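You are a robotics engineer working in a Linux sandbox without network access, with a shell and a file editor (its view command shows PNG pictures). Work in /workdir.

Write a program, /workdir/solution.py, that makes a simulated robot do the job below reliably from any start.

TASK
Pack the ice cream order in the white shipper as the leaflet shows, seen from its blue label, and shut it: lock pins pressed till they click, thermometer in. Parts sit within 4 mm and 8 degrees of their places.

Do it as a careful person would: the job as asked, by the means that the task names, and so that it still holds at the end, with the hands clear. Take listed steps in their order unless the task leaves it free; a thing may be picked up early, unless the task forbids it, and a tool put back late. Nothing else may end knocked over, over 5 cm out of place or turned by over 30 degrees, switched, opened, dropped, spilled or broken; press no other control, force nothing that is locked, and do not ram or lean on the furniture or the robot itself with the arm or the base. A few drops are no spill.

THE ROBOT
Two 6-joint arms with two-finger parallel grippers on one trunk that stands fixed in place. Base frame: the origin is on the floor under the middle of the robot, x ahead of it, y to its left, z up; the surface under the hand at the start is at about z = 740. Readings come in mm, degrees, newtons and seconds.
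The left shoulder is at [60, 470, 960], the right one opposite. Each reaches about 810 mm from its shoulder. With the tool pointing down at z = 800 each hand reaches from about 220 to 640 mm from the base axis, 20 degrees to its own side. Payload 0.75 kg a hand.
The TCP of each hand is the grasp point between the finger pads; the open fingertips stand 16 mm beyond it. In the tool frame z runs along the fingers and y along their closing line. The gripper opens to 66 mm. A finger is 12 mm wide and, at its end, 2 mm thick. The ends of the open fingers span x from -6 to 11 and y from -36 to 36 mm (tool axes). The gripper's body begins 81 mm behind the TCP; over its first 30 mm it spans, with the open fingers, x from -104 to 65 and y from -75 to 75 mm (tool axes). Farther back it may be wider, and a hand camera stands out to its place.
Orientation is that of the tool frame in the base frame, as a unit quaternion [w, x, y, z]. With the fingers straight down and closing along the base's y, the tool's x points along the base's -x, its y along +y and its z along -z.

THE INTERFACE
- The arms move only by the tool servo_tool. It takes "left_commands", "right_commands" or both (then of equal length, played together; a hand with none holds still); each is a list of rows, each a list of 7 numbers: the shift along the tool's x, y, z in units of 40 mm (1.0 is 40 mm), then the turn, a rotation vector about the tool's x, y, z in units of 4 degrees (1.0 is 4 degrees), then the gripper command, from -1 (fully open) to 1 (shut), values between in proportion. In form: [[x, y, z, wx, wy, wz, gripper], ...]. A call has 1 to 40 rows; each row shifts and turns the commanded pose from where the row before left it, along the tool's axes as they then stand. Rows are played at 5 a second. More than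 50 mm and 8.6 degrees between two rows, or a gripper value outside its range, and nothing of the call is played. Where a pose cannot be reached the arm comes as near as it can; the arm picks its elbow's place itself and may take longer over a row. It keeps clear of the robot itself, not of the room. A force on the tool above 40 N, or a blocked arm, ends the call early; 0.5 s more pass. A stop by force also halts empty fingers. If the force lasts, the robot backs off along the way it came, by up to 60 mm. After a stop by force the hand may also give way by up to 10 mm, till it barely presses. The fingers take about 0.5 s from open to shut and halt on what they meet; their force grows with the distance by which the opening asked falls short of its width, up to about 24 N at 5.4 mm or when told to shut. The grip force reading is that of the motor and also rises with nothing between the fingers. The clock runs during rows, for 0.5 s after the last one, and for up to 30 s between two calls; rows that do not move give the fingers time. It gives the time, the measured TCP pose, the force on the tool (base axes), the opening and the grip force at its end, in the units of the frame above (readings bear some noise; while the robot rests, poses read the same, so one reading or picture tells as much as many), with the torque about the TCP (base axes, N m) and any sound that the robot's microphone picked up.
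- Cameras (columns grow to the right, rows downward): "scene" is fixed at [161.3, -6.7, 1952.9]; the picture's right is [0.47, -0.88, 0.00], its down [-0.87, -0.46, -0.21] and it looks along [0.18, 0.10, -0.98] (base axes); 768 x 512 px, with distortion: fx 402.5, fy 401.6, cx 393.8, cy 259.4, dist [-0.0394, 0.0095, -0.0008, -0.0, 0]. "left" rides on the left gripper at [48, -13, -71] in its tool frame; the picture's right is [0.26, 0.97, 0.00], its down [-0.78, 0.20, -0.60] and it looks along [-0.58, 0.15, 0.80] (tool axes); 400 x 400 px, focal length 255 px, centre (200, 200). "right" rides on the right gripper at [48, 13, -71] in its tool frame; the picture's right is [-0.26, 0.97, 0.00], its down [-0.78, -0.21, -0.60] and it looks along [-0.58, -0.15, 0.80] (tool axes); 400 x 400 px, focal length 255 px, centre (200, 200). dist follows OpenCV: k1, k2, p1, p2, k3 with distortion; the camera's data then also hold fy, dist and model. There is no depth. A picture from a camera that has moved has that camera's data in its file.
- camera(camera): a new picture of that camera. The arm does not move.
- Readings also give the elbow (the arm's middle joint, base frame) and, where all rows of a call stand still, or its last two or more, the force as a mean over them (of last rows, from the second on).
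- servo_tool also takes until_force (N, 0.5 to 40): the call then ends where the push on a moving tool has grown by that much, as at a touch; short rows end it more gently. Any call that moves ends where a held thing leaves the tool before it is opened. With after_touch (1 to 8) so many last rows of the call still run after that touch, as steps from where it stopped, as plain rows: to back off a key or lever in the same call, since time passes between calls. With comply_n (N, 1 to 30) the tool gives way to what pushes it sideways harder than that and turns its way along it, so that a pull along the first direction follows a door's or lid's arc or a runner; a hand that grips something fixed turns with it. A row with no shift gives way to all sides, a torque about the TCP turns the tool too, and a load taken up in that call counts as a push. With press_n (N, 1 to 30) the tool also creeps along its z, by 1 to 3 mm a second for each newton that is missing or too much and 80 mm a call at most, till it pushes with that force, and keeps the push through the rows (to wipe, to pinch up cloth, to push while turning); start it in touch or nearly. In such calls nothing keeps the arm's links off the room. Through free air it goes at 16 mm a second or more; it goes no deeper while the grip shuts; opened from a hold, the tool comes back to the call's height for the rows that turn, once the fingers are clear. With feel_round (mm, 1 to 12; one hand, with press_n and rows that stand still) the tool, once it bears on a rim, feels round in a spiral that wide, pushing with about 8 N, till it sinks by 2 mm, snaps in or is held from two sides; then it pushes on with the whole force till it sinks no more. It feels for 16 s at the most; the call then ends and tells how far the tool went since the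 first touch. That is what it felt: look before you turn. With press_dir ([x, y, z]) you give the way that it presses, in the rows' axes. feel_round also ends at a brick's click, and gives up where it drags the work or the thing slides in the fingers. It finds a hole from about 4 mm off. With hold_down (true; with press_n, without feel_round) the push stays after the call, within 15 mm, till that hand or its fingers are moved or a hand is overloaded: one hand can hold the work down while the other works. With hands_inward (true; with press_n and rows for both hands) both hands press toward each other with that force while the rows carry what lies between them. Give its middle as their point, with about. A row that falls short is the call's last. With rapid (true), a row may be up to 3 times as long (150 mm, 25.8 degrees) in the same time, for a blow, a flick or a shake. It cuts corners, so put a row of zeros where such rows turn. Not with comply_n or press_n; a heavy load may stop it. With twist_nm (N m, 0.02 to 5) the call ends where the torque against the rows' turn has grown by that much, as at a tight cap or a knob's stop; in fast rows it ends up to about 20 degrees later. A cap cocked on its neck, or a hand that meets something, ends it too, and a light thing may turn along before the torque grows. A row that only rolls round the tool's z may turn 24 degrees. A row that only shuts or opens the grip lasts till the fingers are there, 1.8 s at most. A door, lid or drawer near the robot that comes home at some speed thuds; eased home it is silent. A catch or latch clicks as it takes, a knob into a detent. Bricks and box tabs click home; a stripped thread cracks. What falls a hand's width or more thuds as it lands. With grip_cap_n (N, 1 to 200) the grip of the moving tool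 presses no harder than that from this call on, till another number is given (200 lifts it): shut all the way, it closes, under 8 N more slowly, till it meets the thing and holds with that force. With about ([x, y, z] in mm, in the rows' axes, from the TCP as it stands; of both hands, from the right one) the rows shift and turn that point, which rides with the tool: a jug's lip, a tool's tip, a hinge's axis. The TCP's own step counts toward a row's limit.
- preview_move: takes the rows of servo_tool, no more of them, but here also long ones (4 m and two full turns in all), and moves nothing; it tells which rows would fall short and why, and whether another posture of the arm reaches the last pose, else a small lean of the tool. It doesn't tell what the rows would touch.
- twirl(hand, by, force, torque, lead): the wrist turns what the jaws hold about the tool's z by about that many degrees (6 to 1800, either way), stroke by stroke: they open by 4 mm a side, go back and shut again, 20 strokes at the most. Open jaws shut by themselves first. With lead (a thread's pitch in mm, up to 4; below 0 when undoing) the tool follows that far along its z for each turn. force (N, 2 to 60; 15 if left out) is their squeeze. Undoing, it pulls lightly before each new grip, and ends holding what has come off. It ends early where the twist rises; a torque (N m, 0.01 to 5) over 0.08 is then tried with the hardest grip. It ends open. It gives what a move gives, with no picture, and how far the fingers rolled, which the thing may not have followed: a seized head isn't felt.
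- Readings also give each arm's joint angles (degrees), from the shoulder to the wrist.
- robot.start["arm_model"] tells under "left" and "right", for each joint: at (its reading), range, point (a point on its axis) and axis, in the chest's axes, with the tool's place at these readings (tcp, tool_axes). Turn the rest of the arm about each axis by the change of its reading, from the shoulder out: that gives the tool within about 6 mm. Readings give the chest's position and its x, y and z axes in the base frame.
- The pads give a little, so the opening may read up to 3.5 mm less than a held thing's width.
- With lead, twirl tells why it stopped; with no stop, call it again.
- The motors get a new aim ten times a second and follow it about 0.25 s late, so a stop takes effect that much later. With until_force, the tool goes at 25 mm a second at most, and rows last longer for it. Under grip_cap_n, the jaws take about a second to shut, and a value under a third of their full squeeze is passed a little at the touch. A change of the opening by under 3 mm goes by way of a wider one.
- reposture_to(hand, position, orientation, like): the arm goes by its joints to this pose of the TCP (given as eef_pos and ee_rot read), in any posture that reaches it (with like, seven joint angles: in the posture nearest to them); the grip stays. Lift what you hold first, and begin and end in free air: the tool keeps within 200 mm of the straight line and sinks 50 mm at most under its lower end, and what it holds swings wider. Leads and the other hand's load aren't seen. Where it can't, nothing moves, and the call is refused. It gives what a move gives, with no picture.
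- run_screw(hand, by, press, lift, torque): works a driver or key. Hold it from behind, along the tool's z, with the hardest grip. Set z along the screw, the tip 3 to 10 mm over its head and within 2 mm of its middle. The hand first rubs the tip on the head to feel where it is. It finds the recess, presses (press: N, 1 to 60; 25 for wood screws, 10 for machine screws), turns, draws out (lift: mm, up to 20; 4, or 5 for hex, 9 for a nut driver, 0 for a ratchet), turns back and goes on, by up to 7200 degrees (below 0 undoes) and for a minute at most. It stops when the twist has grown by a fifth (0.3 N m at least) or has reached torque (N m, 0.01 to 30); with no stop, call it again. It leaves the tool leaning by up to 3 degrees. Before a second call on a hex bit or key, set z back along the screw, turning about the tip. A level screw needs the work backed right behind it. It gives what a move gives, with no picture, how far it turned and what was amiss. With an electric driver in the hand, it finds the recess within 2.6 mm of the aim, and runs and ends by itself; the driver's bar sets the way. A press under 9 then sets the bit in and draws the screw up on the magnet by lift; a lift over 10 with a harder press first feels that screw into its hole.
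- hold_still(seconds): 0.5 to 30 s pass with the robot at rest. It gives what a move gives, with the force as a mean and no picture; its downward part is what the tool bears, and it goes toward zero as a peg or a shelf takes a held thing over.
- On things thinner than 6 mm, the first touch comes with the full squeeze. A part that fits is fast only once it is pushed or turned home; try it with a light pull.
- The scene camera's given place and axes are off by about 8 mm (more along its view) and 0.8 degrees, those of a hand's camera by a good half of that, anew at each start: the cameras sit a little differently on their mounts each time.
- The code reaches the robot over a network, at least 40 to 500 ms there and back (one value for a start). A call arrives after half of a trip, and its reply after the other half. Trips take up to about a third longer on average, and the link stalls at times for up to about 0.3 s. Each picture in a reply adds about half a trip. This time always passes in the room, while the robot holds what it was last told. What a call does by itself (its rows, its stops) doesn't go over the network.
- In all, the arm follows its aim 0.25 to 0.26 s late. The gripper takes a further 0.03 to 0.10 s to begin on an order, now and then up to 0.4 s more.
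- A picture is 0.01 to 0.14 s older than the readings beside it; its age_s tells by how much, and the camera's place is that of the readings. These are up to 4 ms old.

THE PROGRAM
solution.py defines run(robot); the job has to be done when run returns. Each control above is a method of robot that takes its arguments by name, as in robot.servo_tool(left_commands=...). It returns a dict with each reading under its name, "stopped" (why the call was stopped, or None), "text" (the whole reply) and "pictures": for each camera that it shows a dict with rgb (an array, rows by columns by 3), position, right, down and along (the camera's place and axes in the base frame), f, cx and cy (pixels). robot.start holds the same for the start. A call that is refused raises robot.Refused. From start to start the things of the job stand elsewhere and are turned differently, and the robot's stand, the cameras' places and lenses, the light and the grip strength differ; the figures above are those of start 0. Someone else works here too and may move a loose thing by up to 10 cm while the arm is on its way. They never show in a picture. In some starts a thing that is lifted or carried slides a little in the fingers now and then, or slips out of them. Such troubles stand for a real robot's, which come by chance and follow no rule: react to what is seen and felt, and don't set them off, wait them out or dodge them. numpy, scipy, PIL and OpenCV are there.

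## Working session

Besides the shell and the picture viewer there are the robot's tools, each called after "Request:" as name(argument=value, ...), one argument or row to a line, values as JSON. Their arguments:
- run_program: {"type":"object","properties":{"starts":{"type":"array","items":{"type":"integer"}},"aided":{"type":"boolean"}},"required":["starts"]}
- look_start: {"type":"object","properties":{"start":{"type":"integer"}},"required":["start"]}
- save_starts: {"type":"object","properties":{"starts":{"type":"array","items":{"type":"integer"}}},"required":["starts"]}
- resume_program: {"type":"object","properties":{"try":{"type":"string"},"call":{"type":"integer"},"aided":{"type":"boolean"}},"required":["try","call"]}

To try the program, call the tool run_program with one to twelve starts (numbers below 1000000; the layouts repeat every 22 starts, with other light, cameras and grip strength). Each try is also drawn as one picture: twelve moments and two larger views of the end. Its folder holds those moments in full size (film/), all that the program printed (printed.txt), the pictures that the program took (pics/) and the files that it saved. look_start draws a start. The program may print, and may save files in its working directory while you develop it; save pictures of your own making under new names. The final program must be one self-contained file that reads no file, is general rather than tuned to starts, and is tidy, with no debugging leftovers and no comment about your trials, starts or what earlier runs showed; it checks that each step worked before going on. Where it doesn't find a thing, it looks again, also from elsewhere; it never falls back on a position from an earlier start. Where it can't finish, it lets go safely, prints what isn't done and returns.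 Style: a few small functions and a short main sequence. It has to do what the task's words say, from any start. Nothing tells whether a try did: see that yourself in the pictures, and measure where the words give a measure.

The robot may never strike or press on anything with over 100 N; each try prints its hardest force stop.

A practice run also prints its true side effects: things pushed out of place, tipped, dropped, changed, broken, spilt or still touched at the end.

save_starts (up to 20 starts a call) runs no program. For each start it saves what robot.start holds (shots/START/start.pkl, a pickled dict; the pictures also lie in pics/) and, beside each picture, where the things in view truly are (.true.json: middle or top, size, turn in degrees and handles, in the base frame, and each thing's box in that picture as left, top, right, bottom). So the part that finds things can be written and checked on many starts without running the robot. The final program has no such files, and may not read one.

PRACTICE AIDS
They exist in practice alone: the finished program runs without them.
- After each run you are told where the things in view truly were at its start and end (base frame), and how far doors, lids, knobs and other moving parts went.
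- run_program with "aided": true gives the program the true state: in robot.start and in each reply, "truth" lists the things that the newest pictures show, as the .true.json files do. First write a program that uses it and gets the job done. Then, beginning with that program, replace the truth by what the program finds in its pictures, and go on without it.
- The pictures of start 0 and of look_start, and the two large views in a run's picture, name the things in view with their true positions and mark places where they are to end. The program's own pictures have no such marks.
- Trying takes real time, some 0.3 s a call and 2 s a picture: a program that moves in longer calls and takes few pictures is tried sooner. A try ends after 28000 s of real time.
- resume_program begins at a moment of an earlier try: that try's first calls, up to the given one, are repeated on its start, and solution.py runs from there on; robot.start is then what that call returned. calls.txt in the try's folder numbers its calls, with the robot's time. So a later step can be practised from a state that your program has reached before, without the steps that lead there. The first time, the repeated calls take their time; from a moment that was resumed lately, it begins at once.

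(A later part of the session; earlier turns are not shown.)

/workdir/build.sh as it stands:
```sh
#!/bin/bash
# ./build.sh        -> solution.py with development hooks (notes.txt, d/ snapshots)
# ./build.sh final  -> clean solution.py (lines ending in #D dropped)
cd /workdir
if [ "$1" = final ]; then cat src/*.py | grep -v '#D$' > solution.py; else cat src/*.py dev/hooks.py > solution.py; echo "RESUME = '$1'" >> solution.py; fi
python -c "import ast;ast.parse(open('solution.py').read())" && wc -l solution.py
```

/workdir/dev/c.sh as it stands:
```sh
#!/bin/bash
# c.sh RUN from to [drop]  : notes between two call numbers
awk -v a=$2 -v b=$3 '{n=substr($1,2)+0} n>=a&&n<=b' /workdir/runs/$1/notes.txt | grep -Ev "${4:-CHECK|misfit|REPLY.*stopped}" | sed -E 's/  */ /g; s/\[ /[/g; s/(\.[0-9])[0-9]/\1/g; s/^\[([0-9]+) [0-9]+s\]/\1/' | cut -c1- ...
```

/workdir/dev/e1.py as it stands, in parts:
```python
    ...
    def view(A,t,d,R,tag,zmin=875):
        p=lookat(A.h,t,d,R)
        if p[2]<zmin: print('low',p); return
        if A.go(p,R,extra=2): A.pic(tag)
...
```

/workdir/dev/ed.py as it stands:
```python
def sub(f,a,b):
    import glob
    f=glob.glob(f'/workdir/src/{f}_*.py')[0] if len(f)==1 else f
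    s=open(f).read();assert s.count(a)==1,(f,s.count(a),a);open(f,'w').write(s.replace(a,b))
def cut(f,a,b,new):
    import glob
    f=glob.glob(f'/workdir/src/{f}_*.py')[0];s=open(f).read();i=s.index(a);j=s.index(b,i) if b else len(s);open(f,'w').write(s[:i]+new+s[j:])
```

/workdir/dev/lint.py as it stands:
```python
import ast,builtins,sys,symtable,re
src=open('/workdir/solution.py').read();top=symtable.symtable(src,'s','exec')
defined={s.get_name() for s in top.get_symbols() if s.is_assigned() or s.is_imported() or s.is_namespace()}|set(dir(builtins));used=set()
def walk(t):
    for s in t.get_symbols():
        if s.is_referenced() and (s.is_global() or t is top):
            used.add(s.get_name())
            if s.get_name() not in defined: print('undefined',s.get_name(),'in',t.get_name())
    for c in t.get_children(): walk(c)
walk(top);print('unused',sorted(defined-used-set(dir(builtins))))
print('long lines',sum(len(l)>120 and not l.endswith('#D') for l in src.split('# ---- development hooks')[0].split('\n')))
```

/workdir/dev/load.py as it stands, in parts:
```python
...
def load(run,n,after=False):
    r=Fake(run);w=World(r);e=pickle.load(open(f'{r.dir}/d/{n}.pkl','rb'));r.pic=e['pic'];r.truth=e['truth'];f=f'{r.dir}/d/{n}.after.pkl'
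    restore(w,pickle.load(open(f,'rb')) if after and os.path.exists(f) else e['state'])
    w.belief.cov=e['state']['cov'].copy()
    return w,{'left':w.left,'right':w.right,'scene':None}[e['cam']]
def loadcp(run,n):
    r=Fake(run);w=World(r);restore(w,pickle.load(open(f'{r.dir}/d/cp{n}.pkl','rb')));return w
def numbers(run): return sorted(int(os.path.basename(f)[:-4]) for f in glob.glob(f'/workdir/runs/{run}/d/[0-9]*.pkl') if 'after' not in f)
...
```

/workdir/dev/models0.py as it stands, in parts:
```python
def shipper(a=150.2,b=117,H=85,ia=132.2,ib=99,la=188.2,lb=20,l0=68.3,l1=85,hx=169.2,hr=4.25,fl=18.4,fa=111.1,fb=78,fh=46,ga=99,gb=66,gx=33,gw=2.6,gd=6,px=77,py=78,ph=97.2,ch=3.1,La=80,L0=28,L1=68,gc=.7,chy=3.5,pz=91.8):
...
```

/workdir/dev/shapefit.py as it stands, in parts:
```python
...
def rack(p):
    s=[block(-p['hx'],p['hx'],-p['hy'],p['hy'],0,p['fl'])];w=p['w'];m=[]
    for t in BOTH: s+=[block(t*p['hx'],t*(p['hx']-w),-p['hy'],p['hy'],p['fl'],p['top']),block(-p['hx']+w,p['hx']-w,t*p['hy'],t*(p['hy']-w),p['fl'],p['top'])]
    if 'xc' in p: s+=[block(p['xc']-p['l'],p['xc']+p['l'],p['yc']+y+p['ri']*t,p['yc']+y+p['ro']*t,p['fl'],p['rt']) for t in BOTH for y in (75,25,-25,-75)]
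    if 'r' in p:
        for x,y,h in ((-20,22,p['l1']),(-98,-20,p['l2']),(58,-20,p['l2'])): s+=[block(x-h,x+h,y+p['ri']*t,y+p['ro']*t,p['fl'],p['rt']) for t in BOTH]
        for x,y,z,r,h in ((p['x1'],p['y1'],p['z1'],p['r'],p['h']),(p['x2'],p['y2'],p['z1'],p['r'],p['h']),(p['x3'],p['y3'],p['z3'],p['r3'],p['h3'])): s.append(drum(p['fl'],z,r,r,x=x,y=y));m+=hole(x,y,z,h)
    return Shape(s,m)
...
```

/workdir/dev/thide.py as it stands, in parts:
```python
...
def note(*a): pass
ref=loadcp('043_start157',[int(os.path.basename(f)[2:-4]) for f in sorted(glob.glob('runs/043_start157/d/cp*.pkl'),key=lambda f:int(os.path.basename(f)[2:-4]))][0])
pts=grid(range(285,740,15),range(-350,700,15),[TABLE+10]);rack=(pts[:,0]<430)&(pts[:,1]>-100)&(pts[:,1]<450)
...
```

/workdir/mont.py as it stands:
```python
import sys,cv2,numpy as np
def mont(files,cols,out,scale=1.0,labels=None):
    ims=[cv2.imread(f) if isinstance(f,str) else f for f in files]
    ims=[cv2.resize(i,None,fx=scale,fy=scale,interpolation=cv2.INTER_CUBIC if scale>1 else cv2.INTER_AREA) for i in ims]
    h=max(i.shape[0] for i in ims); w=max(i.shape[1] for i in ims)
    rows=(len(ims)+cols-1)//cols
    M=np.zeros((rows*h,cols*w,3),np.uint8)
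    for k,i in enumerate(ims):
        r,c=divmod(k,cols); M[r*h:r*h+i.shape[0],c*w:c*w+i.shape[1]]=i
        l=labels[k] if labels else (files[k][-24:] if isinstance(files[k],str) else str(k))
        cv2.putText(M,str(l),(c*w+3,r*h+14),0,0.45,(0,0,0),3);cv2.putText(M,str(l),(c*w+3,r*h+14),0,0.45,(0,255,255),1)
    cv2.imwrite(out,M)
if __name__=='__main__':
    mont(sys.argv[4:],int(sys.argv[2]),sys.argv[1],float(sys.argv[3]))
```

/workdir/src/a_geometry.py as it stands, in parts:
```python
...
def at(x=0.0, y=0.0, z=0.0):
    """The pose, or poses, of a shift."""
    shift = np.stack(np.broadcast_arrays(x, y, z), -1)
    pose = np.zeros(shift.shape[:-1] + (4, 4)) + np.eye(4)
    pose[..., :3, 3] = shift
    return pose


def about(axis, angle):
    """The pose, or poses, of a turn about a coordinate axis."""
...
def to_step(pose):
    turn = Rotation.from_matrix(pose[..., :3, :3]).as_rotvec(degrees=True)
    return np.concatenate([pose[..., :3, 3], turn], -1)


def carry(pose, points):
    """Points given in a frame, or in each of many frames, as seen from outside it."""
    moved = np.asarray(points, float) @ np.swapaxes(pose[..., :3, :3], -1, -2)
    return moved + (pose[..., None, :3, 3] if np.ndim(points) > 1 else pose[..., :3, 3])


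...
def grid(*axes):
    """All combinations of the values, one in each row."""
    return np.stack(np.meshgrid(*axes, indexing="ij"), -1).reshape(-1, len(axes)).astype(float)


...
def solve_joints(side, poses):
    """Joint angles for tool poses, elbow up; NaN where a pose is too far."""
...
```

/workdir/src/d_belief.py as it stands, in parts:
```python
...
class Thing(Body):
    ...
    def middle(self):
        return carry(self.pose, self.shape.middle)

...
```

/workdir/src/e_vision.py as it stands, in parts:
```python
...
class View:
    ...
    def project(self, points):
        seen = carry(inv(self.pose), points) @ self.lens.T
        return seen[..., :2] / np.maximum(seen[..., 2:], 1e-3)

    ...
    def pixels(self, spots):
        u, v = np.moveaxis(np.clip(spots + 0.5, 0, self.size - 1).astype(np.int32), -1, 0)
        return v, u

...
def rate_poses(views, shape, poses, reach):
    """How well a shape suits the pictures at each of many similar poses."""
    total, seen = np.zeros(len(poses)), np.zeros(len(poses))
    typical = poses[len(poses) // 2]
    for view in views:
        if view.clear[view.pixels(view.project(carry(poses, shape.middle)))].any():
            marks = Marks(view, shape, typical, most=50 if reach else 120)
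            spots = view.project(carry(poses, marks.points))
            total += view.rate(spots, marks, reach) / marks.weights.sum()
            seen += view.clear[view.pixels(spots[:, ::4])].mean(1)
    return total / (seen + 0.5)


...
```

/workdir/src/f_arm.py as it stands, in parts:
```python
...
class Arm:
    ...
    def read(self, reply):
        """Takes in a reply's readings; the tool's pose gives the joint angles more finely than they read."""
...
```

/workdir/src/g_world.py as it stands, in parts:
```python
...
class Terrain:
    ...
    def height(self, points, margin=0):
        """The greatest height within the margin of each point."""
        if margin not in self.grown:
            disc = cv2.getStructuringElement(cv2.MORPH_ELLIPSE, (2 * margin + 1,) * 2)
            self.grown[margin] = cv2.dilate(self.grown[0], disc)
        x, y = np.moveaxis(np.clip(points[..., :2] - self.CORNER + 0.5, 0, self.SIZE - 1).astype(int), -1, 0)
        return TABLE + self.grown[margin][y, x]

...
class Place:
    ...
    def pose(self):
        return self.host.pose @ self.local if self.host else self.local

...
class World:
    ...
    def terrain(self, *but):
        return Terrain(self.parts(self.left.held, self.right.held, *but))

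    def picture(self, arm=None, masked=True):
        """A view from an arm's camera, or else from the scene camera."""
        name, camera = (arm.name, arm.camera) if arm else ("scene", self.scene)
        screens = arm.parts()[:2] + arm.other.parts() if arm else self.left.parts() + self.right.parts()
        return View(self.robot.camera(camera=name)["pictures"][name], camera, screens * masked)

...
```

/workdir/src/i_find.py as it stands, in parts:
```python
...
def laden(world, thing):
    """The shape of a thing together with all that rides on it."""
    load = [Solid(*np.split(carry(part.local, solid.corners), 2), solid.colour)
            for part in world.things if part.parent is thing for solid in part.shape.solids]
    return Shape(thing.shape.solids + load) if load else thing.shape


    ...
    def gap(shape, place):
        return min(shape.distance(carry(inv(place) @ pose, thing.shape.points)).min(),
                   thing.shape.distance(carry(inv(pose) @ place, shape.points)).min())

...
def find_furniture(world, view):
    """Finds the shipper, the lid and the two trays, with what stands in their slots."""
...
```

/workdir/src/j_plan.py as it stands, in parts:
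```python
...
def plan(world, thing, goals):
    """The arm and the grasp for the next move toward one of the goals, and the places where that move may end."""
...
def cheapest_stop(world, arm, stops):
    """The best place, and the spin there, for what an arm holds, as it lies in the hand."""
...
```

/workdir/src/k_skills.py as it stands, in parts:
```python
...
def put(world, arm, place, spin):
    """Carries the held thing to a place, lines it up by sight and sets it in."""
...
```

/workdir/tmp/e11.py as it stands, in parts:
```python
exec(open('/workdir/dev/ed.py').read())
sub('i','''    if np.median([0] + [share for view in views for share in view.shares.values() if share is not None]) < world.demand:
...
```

View /workdir/tmp/a.png

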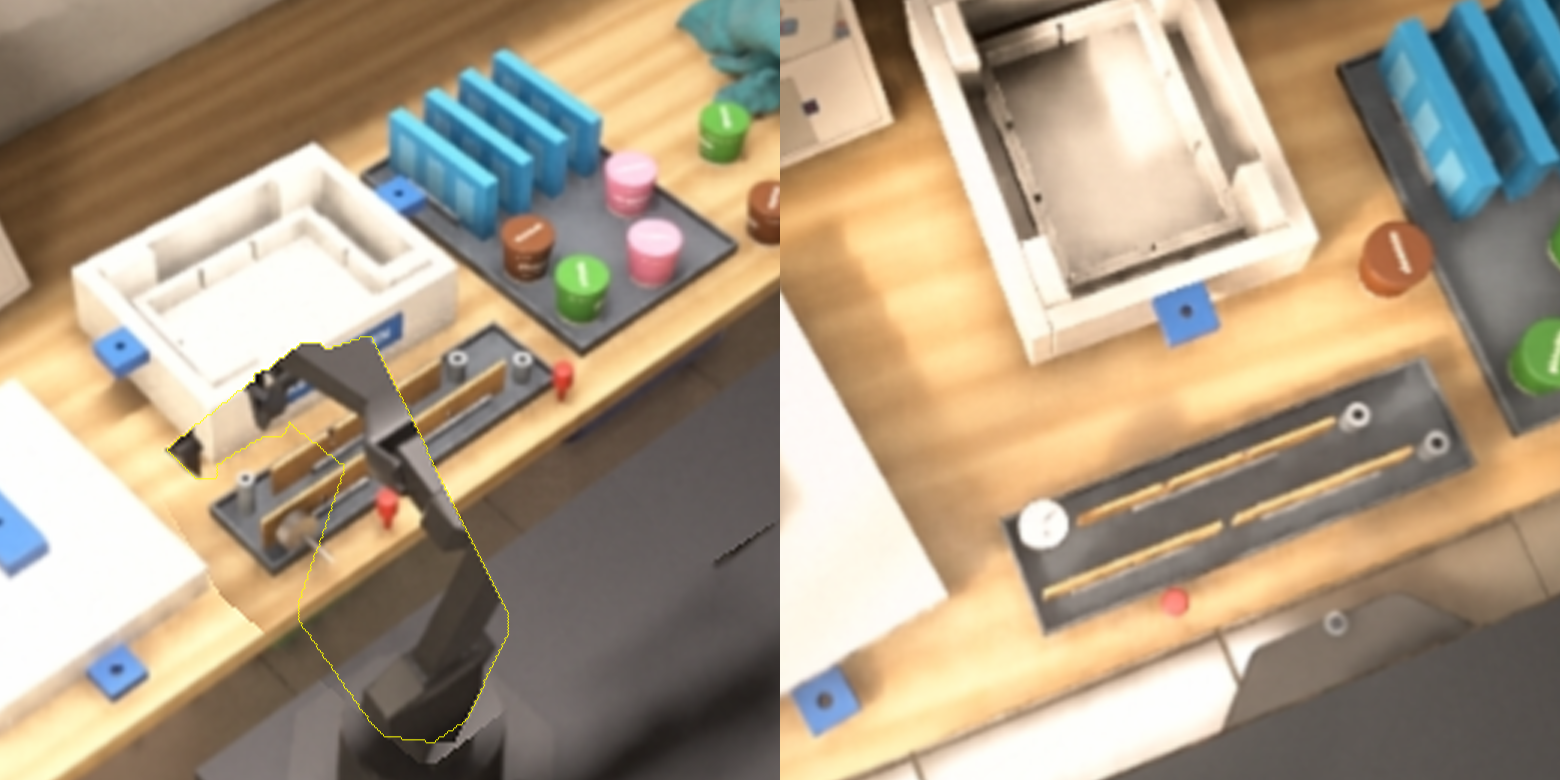

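```bash
cd /workdir && cat > dev/track.py <<'E'
exec(open('/workdir/dev/load.py').read())
def note(*a): pass
def compo(run,ns):
    views=[]
    for n in ns:
        w,a=load(run,n);assert a is None
        views.append(w.picture());view,hidden=views[0],~views[0].clear
        view.image[hidden], view.clear[hidden] = views[-1].image[hidden], views[-1].clear[hidden]
    view.camera=w.scene
    return w,view
_h=hunt
def hunt(views,shape,groups,**k):
    f=_h(views,shape,groups,**k)
    if len(shape.solids)>20 and shape.high[1]<50: print([(round(float(r),2),*to_step(p)[[0,1,5]].round().astype(int).tolist()) for r,p in f[:9]])
    return f
N=numbers('044_start151');S=[n for n in N if pickle.load(open(f'runs/044_start151/d/{n}.pkl','rb'))['cam']=='scene'][:9]
for k in eval(sys.argv[1]):
    w,v=compo('044_start151',S[3*k:3*k+3]);t=time.time();find_furniture(w,v);print(to_step(w.rack.pose),w.rack.found,time.time()-t)
    sh=laden(w,w.rack)
    for yaw in (-90,90): print(yaw,_h([v],sh,[(at(378,217,740)@about(Z,yaw))[None]]*4)[0][0],rate_poses([v],sh,at(*grid(range(370,390,3),range(210,230,3)).T,740)@about(Z,yaw),2).max())
E
(python dev/track.py "[0]" > tmp/r0.txt 2>&1 &  python dev/track.py "[1]" > tmp/r1.txt 2>&1; wait); cat tmp/r0.txt tmp/r1.txt | cut -c1-260 | head -30
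dev/c.sh 044_start157 6 32 "review|misfit|CHECK|offset|fing" 16 | cut -c1-170;  dev/c.sh 044_start142 171 175 "review|misfit|CHECK" 16 | cut -c1-170
```

```text
[(0.29, 255, -493, 93), (0.28, 257, -508, 94), (0.27, 253, -486, 92), (0.25, 258, -440, 89), (0.24, 248, -492, 98), (0.23, 273, -485, -108), (0.2, 367, 215, 103), (0.2, 368, 214, 103), (0.0, 363, 228, 98)]
[(0.29, 258, -497, 93), (0.28, 253, -493, 93), (0.28, 254, -493, 92), (0.28, 254, -493, 92), (0.27, 254, -494, 93), (0.25, 245, -492, 95), (0.24, 244, -494, -89), (0.24, 244, -504, -89), (0.24, 243, -489, -88)]
[ 251.96 -486.78  740.      0.      0.     93.71] True 24.192258834838867
-90 0.0 0.4090973459964167
90 0.0 0.32757306747709225
[(0.28, 376, 202, -90), (0.26, 386, 190, -103), (0.25, 380, 206, -93), (0.25, 383, 193, 93), (0.24, 382, 172, -82), (0.24, 255, -498, 92), (0.0, 378, 222, 87), (0.0, 384, 224, 91), (0.0, 386, 222, 89)]
[(0.27, 384, 205, 90), (0.26, 384, 205, 91), (0.26, 381, 193, 94), (0.25, 381, 203, 91), (0.0, 373, 233, -89), (0.0, 376, 230, -91), (0.0, 367, 237, -89), (0.0, 381, 229, 89), (0.0, 384, 227, 89)]
[381.62 206.21 740.    -0.     0.    90.46] True 24.106547355651855
-90 0.0 0.39027492858631446
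90 0.23545730864265046 0.3368826329262123
8 look L sh0:58 li1:69
10 look L li1:95 sh0:80
12 look L sh0:54! dira2:58 brtr3:22! shdi6:90 lodi4:87 icbr7:81 shdi5:89
14 look L dira2:82 brtr3:53! lodi4:78 shdi6:79 shdi5:78
16 look L dira2:51! lodi4:27! shdi5:87 shdi6:90 sh0:38! li1:16! brtr3:31!
18 look L li1:99 dira2:87 sh0:84 shdi5:65 lodi4:52!
18 rack 0.2 0.2
22 look R sh0:72 brtr3:59 icbr8:83 icbr9:72 icbr7:89 icbr10:76
24 look R brtr3:42! icbr7:84 icbr8:88 icbr9:91 icbr10:89 sh0:97
26 look R dira2:83 brtr3:79 sh0:79 lodi4:64 shdi6:63 icbr7:79 shdi5:56 icbr8:63 icbr9:81 icbr10:61
28 look R brtr3:59 dira2:99 icbr10:83 icbr7:82 icbr9:95 sh0:85 icbr8:92
30 look R brtr3:45! dira2:83 sh0:78 icbr7:94 shdi6:59 icbr8:83 lodi4:76 icbr9:94 icbr10:73
32 look R brtr3:82 dira2:58 icbr10:89 icbr9:84 icbr8:73 shdi6:78 lodi4:35!
32 MISHAP the first pictures do not agree
171 look L dira2:99 sh0:78 brtr3:88 icbr7:92 icbr9:88 icbr8:93 icbr10:94 chcu13:93 picu16:90 stcu11:57 lopi18:69 lopi17:97 shdi6:100 stcu12:67 picu15:96 lodi4:100
171 plan lock pin left 43.7 start 0.3 176
172 REPLY servo_tool {'left hand out of reach, approached as far as the arm can': "row 23 (row 23: the arm would meet the robot's body; short by 5.0 mm and 0.0 degrees)"}
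173 MISHAP the left arm did not get there (out of reach)
175 END real 417 cpu 147
```

```bash
cd /workdir && cat > dev/tchain.py <<'E'
exec(open('/workdir/dev/load.py').read())
def note(*a): pass
def chain(w,t,goals):
    out=[]
    for k in range(6):
        try: arm,g,stops=plan(w,t,goals)
        except Unreachable: return out+['STUCK']
        arm.angles=solve_joints(arm.side,t.pose@g.pose)-arm.error;t.put(t.pose,arm);arm.held,arm.grasp=t,g
        place,spin=cheapest_stop(w,arm,stops);arm.held=None;t.put(place.pose@spin,place.host)
        out.append((arm.name[0],round(g.width),*t.middle[:2].round().astype(int).tolist(),round(t.pose[2,2])))
        if place in goals: return out
    return out+['LOOP']
w=loadcp('043_start157',952);t=w.thermometer;t0=time.time()
if sys.argv[1]=='t': print(chain(w,t,w.steps[6]),time.time()-t0);goals=w.steps[6]
else:
    t.put(w.rack.pose@t.kind.sockets[0]);t=w.pins[0];goals=[t.home];t.home=None
rng=np.random.default_rng(2);k=0
while k<int(sys.argv[2]):
    T=w.terrain(t);xy=w.shipper.middle[:2]+rng.uniform([-260,-450],[100,450]);st=t.kind.stances[-2:][int(rng.random()<.25)];h=T.height(xy)
    p=at(*xy,h)@about(Z,rng.uniform(0,360))@st;g=T.gap(carry(p,t.shape.points),0)
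    if g<-6: continue
    t.put(at(z=-g)@p);k+=1;print(t.middle.round(),round(p[2,2]),chain(w,t,goals),flush=True)
E
(timeout 70 python dev/tchain.py t 20 > tmp/r0.txt 2>&1 & timeout 70 python dev/tchain.py p 20 > tmp/r1.txt 2>&1; wait); cat tmp/r0.txt tmp/r1.txt | cut -c1-200 | head -50
```

```text
[('l', 5, 456, 592, 0), ('l', 38, 517, 241, 1)] 9.362087726593018
[333.  47. 795.] 0 [('l', 38, 397, 640, 0), ('l', 38, 517, 241, 1)]
[473. 446. 769.] -1 [('l', 38, 388, 582, 0), ('l', 38, 517, 241, 1)]
[343. 364. 759.] 0 [('l', 38, 397, 640, 0), ('l', 38, 517, 241, 1)]
[379. 643. 759.] 0 [('l', 38, 517, 241, 1)]
[ 296. -116.  785.] -1 [('r', 38, 416, -100, 0), ('l', 38, 517, 241, 1)]
[520. 542. 759.] 0 [('l', 38, 517, 241, 1)]
[464. 316. 881.] 0 [('l', 38, 517, 241, 1)]
[340.  51. 786.] 0 [('l', 20, 405, 644, 0), ('l', 20, 350, 67, 1), ('l', 20, 536, 72, 1)]
[473. 446. 763.] -1 [('l', 20, 524, 639, 0), ('l', 20, 350, 67, 1), ('l', 20, 536, 72, 1)]
[376. 635. 750.] 0 [('l', 20, 350, 67, 1), ('l', 20, 536, 72, 1)]
[ 296. -116.  779.] -1 [('r', 20, 330, -207, 0), ('r', 20, 536, 72, 1)]
[513. 547. 750.] 0 [('l', 20, 350, 67, 1), ('l', 20, 536, 72, 1)]
[456. 319. 872.] 0 [('l', 20, 410, 663, 0), ('l', 20, 350, 67, 1), ('l', 20, 536, 72, 1)]
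[592. 342. 872.] 0 [('l', 20, 350, 67, 1), ('l', 20, 536, 72, 1)]
[504.  82. 872.] 0 [('l', 20, 350, 67, 1), ('l', 20, 536, 72, 1)]
[ 306. -179.  766.] 0 [('r', 20, 330, -207, 0), ('r', 20, 536, 72, 1)]
```

```bash
cd /workdir && python - <<'E'
exec(open('dev/ed.py').read())
sub('e','''    typical = poses[len(poses) // 2]
    for view in views:
        if view.clear[view.pixels(view.project(carry(poses, shape.middle)))].any():''','''    typical = poses[len(poses) // 2]
    probes = carry(poses, [shape.middle] + [shape.low, shape.high] * int(shape.radius > 100))
    for view in views:
        if view.clear[view.pixels(view.project(probes))].any():''')
E
(python dev/track.py "[0,1,2]" > tmp/r0.txt 2>&1 &  timeout 90 python dev/tfurn.py 0/1 1 139 142 145 157 > tmp/r1.txt 2>&1; wait); cat tmp/r0.txt tmp/r1.txt | cut -c1-200 | head -30
```

```text
[(0.32, 384, 236, 85), (0.31, 384, 234, 87), (0.31, 378, 238, -90), (0.3, 380, 239, -90), (0.3, 381, 236, 87), (0.29, 381, 235, -89), (0.29, 378, 239, -89), (0.28, 398, 234, 79), (0.26, 397, 239, 78)]
[(0.31, 385, 234, 87), (0.31, 379, 235, -90), (0.3, 380, 240, -90), (0.3, 382, 236, 87), (0.29, 382, 235, -89), (0.29, 381, 235, -89), (0.28, 378, 239, -89), (0.28, 398, 234, 79), (0.27, 398, 235, 78)
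[383.02 230.26 740.     0.    -0.    87.29] True 27.907660484313965
-90 0.3585146754623291 0.398207364058762
90 0.3224196481387622 0.317192850507766
[(0.32, 374, 235, -89), (0.32, 374, 235, -89), (0.32, 374, 235, -89), (0.32, 375, 235, -89), (0.32, 378, 235, -90), (0.32, 375, 234, -89), (0.3, 379, 236, 87), (0.3, 377, 233, 87), (0.3, 381, 234, 88)
[(0.33, 374, 235, -89), (0.32, 374, 235, -89), (0.32, 375, 235, -89), (0.32, 374, 235, -89), (0.31, 375, 234, -89), (0.31, 378, 236, 88), (0.3, 381, 233, 87), (0.3, 379, 236, 87), (0.29, 378, 234, 87)
[375.87 236.26 740.     0.     0.   -89.42] True 27.05152726173401
-90 0.35045259425171504 0.42864651404738535
90 0.33684189785244434 0.39550046850257087
[(0.36, 377, 238, -90), (0.36, 377, 238, -90), (0.35, 378, 236, -90), (0.35, 377, 238, -90), (0.34, 376, 240, -90), (0.34, 376, 240, -90), (0.33, 375, 237, -89), (0.29, 374, 240, 91), (0.28, 375, 241,
[(0.36, 376, 239, -90), (0.36, 377, 238, -90), (0.35, 377, 238, -90), (0.35, 377, 238, -90), (0.35, 376, 240, -90), (0.35, 377, 239, -90), (0.31, 374, 240, 91), (0.29, 375, 240, 91), (0.28, 376, 239, 
[376.57 237.09 740.     0.     0.   -89.45] True 24.665823459625244
-90 0.3870199255976022 0.44374827028369845
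90 0.33205691465935944 0.3665321098140214
```

```bash
cd /workdir && ./build.sh final && cp -r src old/src_045 && cp solution.py old/final_045.py && python dev/lint.py | head -4; head -26 solution.py; grep -n -i -E "note\(|checkpoint|pickle|open\(|truth|#D|MOVES|verdict|seen\(" solution.py | head; python -c "
import runpy,time;t=time.time();m=runpy.run_path('solution.py');print(time.time()-t)"
```

```text
2258 solution.py
unused ['run']
long lines 0
"""Packs the ice cream order into the shipper and shuts it.

One Kalman filter holds the errors of both arms and all cameras and the pose of every thing.
It is fed by fitting the things' known edges to the pictures. Each part is fetched, measured
in the hand, set into its seat and checked there. Lengths are in mm and angles in degrees.
"""
import collections
import contextlib
import functools
import itertools
from dataclasses import dataclass, field

import cv2
import numpy as np
from numpy.linalg import inv, norm
from scipy.spatial import cKDTree
from scipy.spatial.transform import Rotation

# ---------------------------------------------------------------- geometry

X, Y, Z = range(3)
BOTH = (1, -1)
TABLE = 740.0
BACK = 740.0  # the table beyond this x is left to the leaflet
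RANDOM = np.random.default_rng(0)

493:        """How each entry of the belief moves this body."""
725:    moves = (slopes @ ways.T).reshape(-1, len(sizes)).T
730:        scores = view.rate(spots + (tries @ moves).reshape(len(tries), -1, 2), marks, reach)
921:            moves = abs(angles - stand) > 0.045
922:            ways, stand = np.where(moves, np.sign(angles - stand), ways), np.where(moves, angles, stand)
1958:    """Gets a thing to one of the places, in several moves if need be, and tells to which."""
0.6823508739471436
```

Request:
run_program(
  starts=[151,154,155,159,160,162,164,165,166],
)

```text
start 151: the program ran to its end; ended at 2356 s after 1064 calls; force stops 0; side effects: none; picture: runs/045_start151/film.png
truly, at the start (base frame, mm): insulated shipper middle [585.0, 208.0, 788.0], turned -92.0 degrees; shipper lid middle [512.0, 571.0, 768.0], turned -179.0 degrees; slim ice brick middle [599.0, -40.0, 789.0], turned 0.0 degrees; slim ice brick middle [599.0, -90.0, 789.0], turned 0.0 degrees; slim ice brick middle [599.0, -140.0, 789.0], turned 0.0 degrees; slim ice brick middle [599.0, -190.0, 789.0], turned 0.0 degrees; strawberry ice cream cup middle [381.0, -133.0, 774.0], turned 42.0 degrees; strawberry ice cream cup middle [469.0, -190.0, 774.0], turned -115.0 degrees; chocolate ice cream cup middle [346.0, -276.0, 766.0], turned 120.0 degrees; chocolate ice cream cup middle [469.0, -40.0, 774.0], turned -90.0 degrees; pistachio ice cream cup middle [391.0, -40.0, 774.0], turned -40.0 degrees; pistachio ice cream cup middle [465.0, -331.0, 766.0], turned 140.0 degrees; long card divider middle [406.0, 240.0, 768.0], turned -90.0 degrees; short card divider middle [364.0, 318.0, 768.0], turned -90.0 degrees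; short card divider middle [364.0, 162.0, 768.0], turned -90.0 degrees; dial thermometer middle [327.0, 361.0, 768.0], turned 93.0 degrees
truly, at the end (base frame, mm): insulated shipper middle [571.0, 202.0, 788.0], turned -84.0 degrees; shipper lid middle [572.0, 202.0, 853.0], turned 96.0 degrees; dial thermometer middle [571.0, 201.0, 865.0], turned -36.0 degrees; lock pin middle [588.0, 34.0, 834.0], turned 129.0 degrees; lock pin middle [554.0, 370.0, 834.0], turned 88.0 degrees; teal t-shirt middle [511.0, -519.0, 784.0], its own corners (two of the hem, then the upper outer ends) [[523.0, -588.0, 741.0], [519.0, -378.0, 749.0], [573.0, -465.0, 741.0], [562.0, -504.0, 741.0]], the middle of its top edge [584.0, -449.0, 741.0], 13% lying open; narrow tray middle [383.0, 220.0, 767.0], turned -90.0 degrees
Mishap: the right arm did not get there (stopped in row 9 (right hand): the held thing left the tool; the commanded pose is now the measured one).
Mishap: something is in the left hand's way.
Mishap: the lock pin has moved.
The order is packed and shut.

start 154: the program ran to its end; ended at 2285 s after 1037 calls; force stops 0; side effects: none; picture: runs/045_start154/film.png
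truly, at the start (base frame, mm): insulated shipper middle [557.0, 171.0, 788.0], turned -91.0 degrees; shipper lid middle [493.0, 574.0, 768.0], turned -90.0 degrees; slim ice brick middle [549.0, -90.0, 789.0], turned 0.0 degrees; slim ice brick middle [549.0, -140.0, 789.0], turned 0.0 degrees; slim ice brick middle [549.0, -190.0, 789.0], turned 0.0 degrees; slim ice brick middle [549.0, -240.0, 789.0], turned 0.0 degrees; strawberry ice cream cup middle [334.0, -208.0, 774.0], turned -112.0 degrees; chocolate ice cream cup middle [298.0, -307.0, 766.0], turned 148.0 degrees; chocolate ice cream cup middle [406.0, -78.0, 774.0], turned 87.0 degrees; pistachio ice cream cup middle [328.0, -93.0, 774.0], turned -99.0 degrees; pistachio ice cream cup middle [392.0, -347.0, 766.0], turned -18.0 degrees; long card divider middle [356.0, 190.0, 768.0], turned -90.0 degrees; short card divider middle [314.0, 268.0, 768.0], turned -90.0 degrees; short card divider middle [314.0, 112.0, 768.0], turned -90.0 degrees; dial thermometer middle [359.0, 322.0, 778.0], turned -90.0 degrees; lock pin middle [389.0, 59.0, 763.0], turned -110.0 degrees
truly, at the end (base frame, mm): insulated shipper middle [518.0, 191.0, 788.0], turned -90.0 degrees; shipper lid middle [518.0, 192.0, 853.0], turned 89.0 degrees; dial thermometer middle [519.0, 191.0, 865.0], turned -134.0 degrees; lock pin middle [516.0, 22.0, 834.0], turned -160.0 degrees; lock pin middle [519.0, 360.0, 834.0], turned -58.0 degrees; teal t-shirt middle [461.0, -569.0, 784.0], its own corners (two of the hem, then the upper outer ends) [[473.0, -638.0, 741.0], [469.0, -428.0, 749.0], [522.0, -515.0, 741.0], [512.0, -554.0, 741.0]], the middle of its top edge [534.0, -499.0, 741.0], 14% lying open; narrow tray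 middle [332.0, 170.0, 767.0], turned -90.0 degrees; frozen goods tray middle [466.0, -165.0, 751.0], turned -90.0 degrees
Mishap: the left arm did not get there (stopped in row 1 (left hand): the held thing left the tool; the commanded pose is now the measured one).
The order is packed and shut.

start 155: the program ran to its end; ended at 2140 s after 1052 calls; force stops 0; side effects: none; picture: runs/045_start155/film.png
truly, at the start (base frame, mm): insulated shipper middle [669.0, 174.0, 788.0], turned 0.0 degrees; shipper lid middle [477.0, 559.0, 768.0], turned 172.0 degrees; slim ice brick middle [599.0, -40.0, 789.0], turned 0.0 degrees; slim ice brick middle [599.0, -90.0, 789.0], turned 0.0 degrees; slim ice brick middle [599.0, -140.0, 789.0], turned 0.0 degrees; slim ice brick middle [599.0, -190.0, 789.0], turned 0.0 degrees; strawberry ice cream cup middle [373.0, -178.0, 774.0], turned -26.0 degrees; strawberry ice cream cup middle [462.0, -146.0, 774.0], turned -175.0 degrees; chocolate ice cream cup middle [561.0, -291.0, 766.0], turned -83.0 degrees; chocolate ice cream cup middle [469.0, -40.0, 774.0], turned -90.0 degrees; pistachio ice cream cup middle [391.0, -40.0, 774.0], turned -40.0 degrees; pistachio ice cream cup middle [472.0, -315.0, 766.0], turned -87.0 degrees; long card divider middle [406.0, 240.0, 768.0], turned -90.0 degrees; short card divider middle [364.0, 318.0, 768.0], turned -90.0 degrees; short card divider middle [364.0, 162.0, 768.0], turned -90.0 degrees; dial thermometer middle [331.0, 297.0, 760.0], turned -90.0 degrees
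truly, at the end (base frame, mm): insulated shipper middle [577.0, 209.0, 788.0], turned -83.0 degrees; shipper lid middle [577.0, 210.0, 853.0], turned 97.0 degrees; dial thermometer middle [576.0, 210.0, 865.0], turned 7.0 degrees; lock pin middle [555.0, 377.0, 833.0], turned -76.0 degrees; lock pin middle [598.0, 42.0, 834.0], turned 59.0 degrees; teal t-shirt middle [511.0, -519.0, 784.0], its own corners (two of the hem, then the upper outer ends) [[523.0, -588.0, 741.0], [519.0, -378.0, 749.0], [573.0, -465.0, 741.0], [562.0, -504.0, 741.0]], the middle of its top edge [584.0, -449.0, 741.0], 14% lying open; narrow tray middle [385.0, 217.0, 767.0], turned -90.0 degrees
Mishap: the first pictures do not agree.
The order is packed and shut.

start 159: the program ran to its end; ended at 2249 s after 1065 calls; force stops 0; side effects: none; picture: runs/045_start159/film.png
truly, at the start (base frame, mm): insulated shipper middle [590.0, 215.0, 788.0], turned -92.0 degrees; shipper lid middle [509.0, 545.0, 768.0], turned 0.0 degrees; slim ice brick middle [599.0, -40.0, 789.0], turned 0.0 degrees; slim ice brick middle [599.0, -90.0, 789.0], turned 0.0 degrees; slim ice brick middle [599.0, -140.0, 789.0], turned 0.0 degrees; slim ice brick middle [599.0, -190.0, 789.0], turned 0.0 degrees; strawberry ice cream cup middle [391.0, -115.0, 774.0], turned -90.0 degrees; strawberry ice cream cup middle [469.0, -190.0, 774.0], turned -115.0 degrees; chocolate ice cream cup middle [381.0, -314.0, 766.0], turned 72.0 degrees; chocolate ice cream cup middle [571.0, -293.0, 766.0], turned 65.0 degrees; pistachio ice cream cup middle [391.0, -40.0, 774.0], turned -40.0 degrees; pistachio ice cream cup middle [469.0, -115.0, 774.0], turned -65.0 degrees; long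 card divider middle [406.0, 240.0, 768.0], turned -90.0 degrees; short card divider middle [364.0, 318.0, 768.0], turned -90.0 degrees; short card divider middle [364.0, 162.0, 768.0], turned -90.0 degrees; dial thermometer middle [306.0, 399.0, 769.0], turned -163.0 degrees
truly, at the end (base frame, mm): insulated shipper middle [572.0, 229.0, 788.0], turned -84.0 degrees; shipper lid middle [571.0, 230.0, 853.0], turned -84.0 degrees; dial thermometer middle [571.0, 229.0, 865.0], turned -76.0 degrees; lock pin middle [553.0, 397.0, 834.0], turned 148.0 degrees; lock pin middle [590.0, 61.0, 834.0], turned 112.0 degrees; teal t-shirt middle [511.0, -519.0, 784.0], its own corners (two of the hem, then the upper outer ends) [[523.0, -588.0, 741.0], [519.0, -378.0, 749.0], [573.0, -465.0, 741.0], [562.0, -504.0, 741.0]], the middle of its top edge [584.0, -449.0, 741.0], 14% lying open; narrow tray middle [383.0, 220.0, 767.0], turned -90.0 degrees; frozen goods tray middle [516.0, -115.0, 751.0], turned -90.0 degrees
Mishap: the first pictures do not agree.
Mishap: the left arm did not get there (stopped in row 17 (left hand): the held thing left the tool; the commanded pose is now the measured one).
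Mishap: the left arm did not get there (stopped in row 7 (left hand): the held thing left the tool; the commanded pose is now the measured one).
The order is packed and shut.

start 160: the program ran to its end; ended at 1986 s after 894 calls; force stops 0; side effects: none; picture: runs/045_start160/film.png
truly, at the start (base frame, mm): insulated shipper middle [617.0, 314.0, 788.0], turned -93.0 degrees; shipper lid middle [522.0, 674.0, 768.0], turned -4.0 degrees; slim ice brick middle [599.0, 60.0, 789.0], turned 0.0 degrees; slim ice brick middle [599.0, 10.0, 789.0], turned 0.0 degrees; slim ice brick middle [599.0, -40.0, 789.0], turned 0.0 degrees; slim ice brick middle [599.0, -90.0, 789.0], turned 0.0 degrees; strawberry ice cream cup middle [486.0, -196.0, 766.0], turned 170.0 degrees; strawberry ice cream cup middle [469.0, -90.0, 774.0], turned -115.0 degrees; chocolate ice cream cup middle [391.0, -90.0, 774.0], turned -65.0 degrees; chocolate ice cream cup middle [469.0, 60.0, 774.0], turned -90.0 degrees; pistachio ice cream cup middle [391.0, 60.0, 774.0], turned -40.0 degrees; pistachio ice cream cup middle [469.0, -15.0, 774.0], turned -65.0 degrees; long card divider middle [406.0, 340.0, 768.0], turned -90.0 degrees; short card divider middle [364.0, 418.0, 768.0], turned -90.0 degrees; short card divider middle [364.0, 262.0, 768.0], turned -90.0 degrees; dial thermometer middle [468.0, 479.0, 769.0], turned 154.0 degrees
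truly, at the end (base frame, mm): insulated shipper middle [571.0, 362.0, 788.0], turned -82.0 degrees; shipper lid middle [570.0, 363.0, 853.0], turned -82.0 degrees; dial thermometer middle [570.0, 362.0, 865.0], turned 0.0 degrees; lock pin middle [549.0, 530.0, 834.0], turned -37.0 degrees; lock pin middle [593.0, 195.0, 834.0], turned -45.0 degrees; narrow tray middle [382.0, 323.0, 767.0], turned -90.0 degrees; teal t-shirt middle [511.0, -419.0, 784.0], its own corners (two of the hem, then the upper outer ends) [[523.0, -488.0, 741.0], [519.0, -278.0, 749.0], [573.0, -365.0, 741.0], [562.0, -404.0, 741.0]], the middle of its top edge [584.0, -349.0, 741.0], 14% lying open
The order is packed and shut.

start 162: the program ran to its end; ended at 2093 s after 961 calls; force stops 0; side effects: none; picture: runs/045_start162/film.png
truly, at the start (base frame, mm): insulated shipper middle [597.0, 223.0, 788.0], turned -86.0 degrees; shipper lid middle [530.0, 592.0, 768.0], turned -10.0 degrees; slim ice brick middle [599.0, -40.0, 789.0], turned 0.0 degrees; slim ice brick middle [599.0, -90.0, 789.0], turned 0.0 degrees; slim ice brick middle [599.0, -140.0, 789.0], turned 0.0 degrees; slim ice brick middle [599.0, -190.0, 789.0], turned 0.0 degrees; strawberry ice cream cup middle [319.0, -172.0, 766.0], turned -135.0 degrees; strawberry ice cream cup middle [428.0, -280.0, 766.0], turned -123.0 degrees; chocolate ice cream cup middle [718.0, -259.0, 766.0], turned 113.0 degrees; chocolate ice cream cup middle [469.0, -40.0, 774.0], turned -90.0 degrees; pistachio ice cream cup middle [391.0, -40.0, 774.0], turned -40.0 degrees; pistachio ice cream cup middle [424.0, -140.0, 774.0], turned 99.0 degrees; long card divider middle [406.0, 240.0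, 768.0], turned -90.0 degrees; short card divider middle [364.0, 318.0, 768.0], turned -90.0 degrees; short card divider middle [364.0, 162.0, 768.0], turned -90.0 degrees; dial thermometer middle [409.0, 372.0, 778.0], turned -90.0 degrees
truly, at the end (base frame, mm): insulated shipper middle [574.0, 271.0, 788.0], turned -85.0 degrees; shipper lid middle [574.0, 271.0, 853.0], turned 95.0 degrees; dial thermometer middle [575.0, 271.0, 865.0], turned -129.0 degrees; lock pin middle [589.0, 103.0, 834.0], turned -82.0 degrees; lock pin middle [559.0, 439.0, 834.0], turned 47.0 degrees; teal t-shirt middle [511.0, -519.0, 784.0], its own corners (two of the hem, then the upper outer ends) [[523.0, -588.0, 741.0], [519.0, -378.0, 749.0], [573.0, -465.0, 741.0], [562.0, -504.0, 741.0]], the middle of its top edge [584.0, -449.0, 741.0], 14% lying open; narrow tray middle [384.0, 220.0, 767.0], turned -90.0 degrees
Mishap: the left arm did not get there (stopped in row 29 (left hand): the held thing left the tool; the commanded pose is now the measured one).
Mishap: the left arm did not get there (stopped in row 9 (left hand): the held thing left the tool; the commanded pose is now the measured one).
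The order is packed and shut.

start 164: the program ran to its end; ended at 2337 s after 1034 calls; force stops 0; side effects: none; picture: runs/045_start164/film.png
truly, at the start (base frame, mm): insulated shipper middle [547.0, 162.0, 788.0], turned -89.0 degrees; shipper lid middle [460.0, 495.0, 768.0], turned -2.0 degrees; slim ice brick middle [567.0, -86.0, 789.0], turned 0.0 degrees; slim ice brick middle [567.0, -136.0, 789.0], turned 0.0 degrees; slim ice brick middle [567.0, -186.0, 789.0], turned 0.0 degrees; slim ice brick middle [567.0, -236.0, 789.0], turned 0.0 degrees; strawberry ice cream cup middle [501.0, -349.0, 766.0], turned 137.0 degrees; strawberry ice cream cup middle [437.0, -236.0, 774.0], turned -115.0 degrees; chocolate ice cream cup middle [327.0, -361.0, 766.0], turned -38.0 degrees; chocolate ice cream cup middle [437.0, -86.0, 774.0], turned -90.0 degrees; pistachio ice cream cup middle [359.0, -85.0, 774.0], turned -40.0 degrees; pistachio ice cream cup middle [437.0, -161.0, 774.0], turned -65.0 degrees; long card divider middle [356.0, 190.0, 768.0], turned -90.0 degrees; short card divider middle [314.0, 268.0, 768.0], turned -90.0 degrees; short card divider middle [314.0, 112.0, 768.0], turned -90.0 degrees; dial thermometer middle [359.0, 322.0, 778.0], turned -90.0 degrees
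truly, at the end (base frame, mm): insulated shipper middle [519.0, 175.0, 788.0], turned -90.0 degrees; shipper lid middle [520.0, 174.0, 853.0], turned -90.0 degrees; dial thermometer middle [521.0, 173.0, 865.0], turned -131.0 degrees; lock pin middle [519.0, 344.0, 834.0], turned 139.0 degrees; lock pin middle [520.0, 6.0, 834.0], turned 140.0 degrees; teal t-shirt middle [461.0, -569.0, 784.0], its own corners (two of the hem, then the upper outer ends) [[473.0, -638.0, 741.0], [469.0, -428.0, 749.0], [522.0, -515.0, 741.0], [512.0, -554.0, 741.0]], the middle of its top edge [534.0, -499.0, 741.0], 14% lying open; narrow tray middle [332.0, 170.0, 767.0], turned -90.0 degrees; frozen goods tray middle [484.0, -161.0, 751.0], turned -90.0 degrees
The order is packed and shut.

start 165: the program ran to its end; ended at 1930 s after 994 calls; force stops 0; side effects: none; picture: runs/045_start165/film.png
truly, at the start (base frame, mm): insulated shipper middle [600.0, 204.0, 788.0], turned -90.0 degrees; shipper lid middle [539.0, 587.0, 768.0], turned 8.0 degrees; slim ice brick middle [599.0, -40.0, 789.0], turned 0.0 degrees; slim ice brick middle [599.0, -90.0, 789.0], turned 0.0 degrees; slim ice brick middle [599.0, -140.0, 789.0], turned 0.0 degrees; slim ice brick middle [599.0, -190.0, 789.0], turned 0.0 degrees; strawberry ice cream cup middle [391.0, -115.0, 774.0], turned -90.0 degrees; strawberry ice cream cup middle [613.0, -301.0, 766.0], turned -53.0 degrees; chocolate ice cream cup middle [351.0, -306.0, 766.0], turned 154.0 degrees; chocolate ice cream cup middle [469.0, -40.0, 774.0], turned -90.0 degrees; pistachio ice cream cup middle [391.0, -40.0, 774.0], turned -40.0 degrees; long card divider middle [406.0, 240.0, 768.0],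 turned -90.0 degrees; short card divider middle [364.0, 318.0, 768.0], turned -90.0 degrees; short card divider middle [364.0, 162.0, 768.0], turned -90.0 degrees; dial thermometer middle [423.0, 392.0, 760.0], turned -161.0 degrees; lock pin middle [394.0, 32.0, 763.0], turned 173.0 degrees
truly, at the end (base frame, mm): insulated shipper middle [569.0, 279.0, 788.0], turned -84.0 degrees; shipper lid middle [570.0, 280.0, 853.0], turned -84.0 degrees; dial thermometer middle [571.0, 279.0, 865.0], turned -19.0 degrees; lock pin middle [551.0, 448.0, 833.0], turned 115.0 degrees; lock pin middle [586.0, 111.0, 834.0], turned -85.0 degrees; teal t-shirt middle [511.0, -519.0, 784.0], its own corners (two of the hem, then the upper outer ends) [[523.0, -588.0, 741.0], [519.0, -378.0, 749.0], [572.0, -465.0, 741.0], [562.0, -504.0, 741.0]], the middle of its top edge [584.0, -449.0, 741.0], 14% lying open; narrow tray middle [383.0, 219.0, 767.0], turned -90.0 degrees
Mishap: the left arm did not get there (stopped in row 12 (left hand): the held thing left the tool; the commanded pose is now the measured one).
Mishap: the left arm did not get there (stopped in row 7 (left hand): the held thing left the tool; the commanded pose is now the measured one).
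The order is packed and shut.

start 166: the program ran to its end; ended at 1926 s after 1012 calls; force stops 0; side effects: none; picture: runs/045_start166/film.png
truly, at the start (base frame, mm): insulated shipper middle [590.0, 318.0, 788.0], turned -93.0 degrees; shipper lid middle [522.0, 734.0, 768.0], turned -4.0 degrees; slim ice brick middle [599.0, 60.0, 789.0], turned 0.0 degrees; slim ice brick middle [599.0, 10.0, 789.0], turned 0.0 degrees; slim ice brick middle [599.0, -40.0, 789.0], turned 0.0 degrees; slim ice brick middle [599.0, -90.0, 789.0], turned 0.0 degrees; strawberry ice cream cup middle [391.0, -15.0, 774.0], turned -90.0 degrees; strawberry ice cream cup middle [469.0, -90.0, 774.0], turned -115.0 degrees; chocolate ice cream cup middle [391.0, -90.0, 774.0], turned -65.0 degrees; chocolate ice cream cup middle [564.0, -222.0, 766.0], turned -60.0 degrees; pistachio ice cream cup middle [391.0, 60.0, 774.0], turned -40.0 degrees; pistachio ice cream cup middle [469.0, -15.0, 774.0], turned -65.0 degrees; long card divider middle [406.0, 340.0, 768.0], turned -90.0 degrees; short card divider middle [364.0, 418.0, 768.0], turned -90.0 degrees; short card divider middle [364.0, 262.0, 768.0], turned -90.0 degrees; dial thermometer middle [497.0, 587.0, 769.0], turned -122.0 degrees
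truly, at the end (base frame, mm): insulated shipper middle [567.0, 413.0, 788.0], turned -83.0 degrees; shipper lid middle [567.0, 412.0, 853.0], turned -83.0 degrees; dial thermometer middle [568.0, 413.0, 865.0], turned -178.0 degrees; lock pin middle [545.0, 580.0, 833.0], turned 177.0 degrees; lock pin middle [589.0, 245.0, 833.0], turned -109.0 degrees; teal t-shirt middle [511.0, -419.0, 784.0], its own corners (two of the hem, then the upper outer ends) [[523.0, -488.0, 741.0], [519.0, -278.0, 749.0], [572.0, -365.0, 741.0], [562.0, -404.0, 741.0]], the middle of its top edge [584.0, -349.0, 741.0], 14% lying open; narrow tray middle [384.0, 323.0, 767.0], turned -90.0 degrees
The order is packed and shut.
```

```bash
cd /workdir && cmp solution.py old/final_045.py && wc -l solution.py && ls
```

```text
2258 solution.py
build.sh
dev
mont.py
old
pics
runs
shots
solution.py
src
start0
tmp
```

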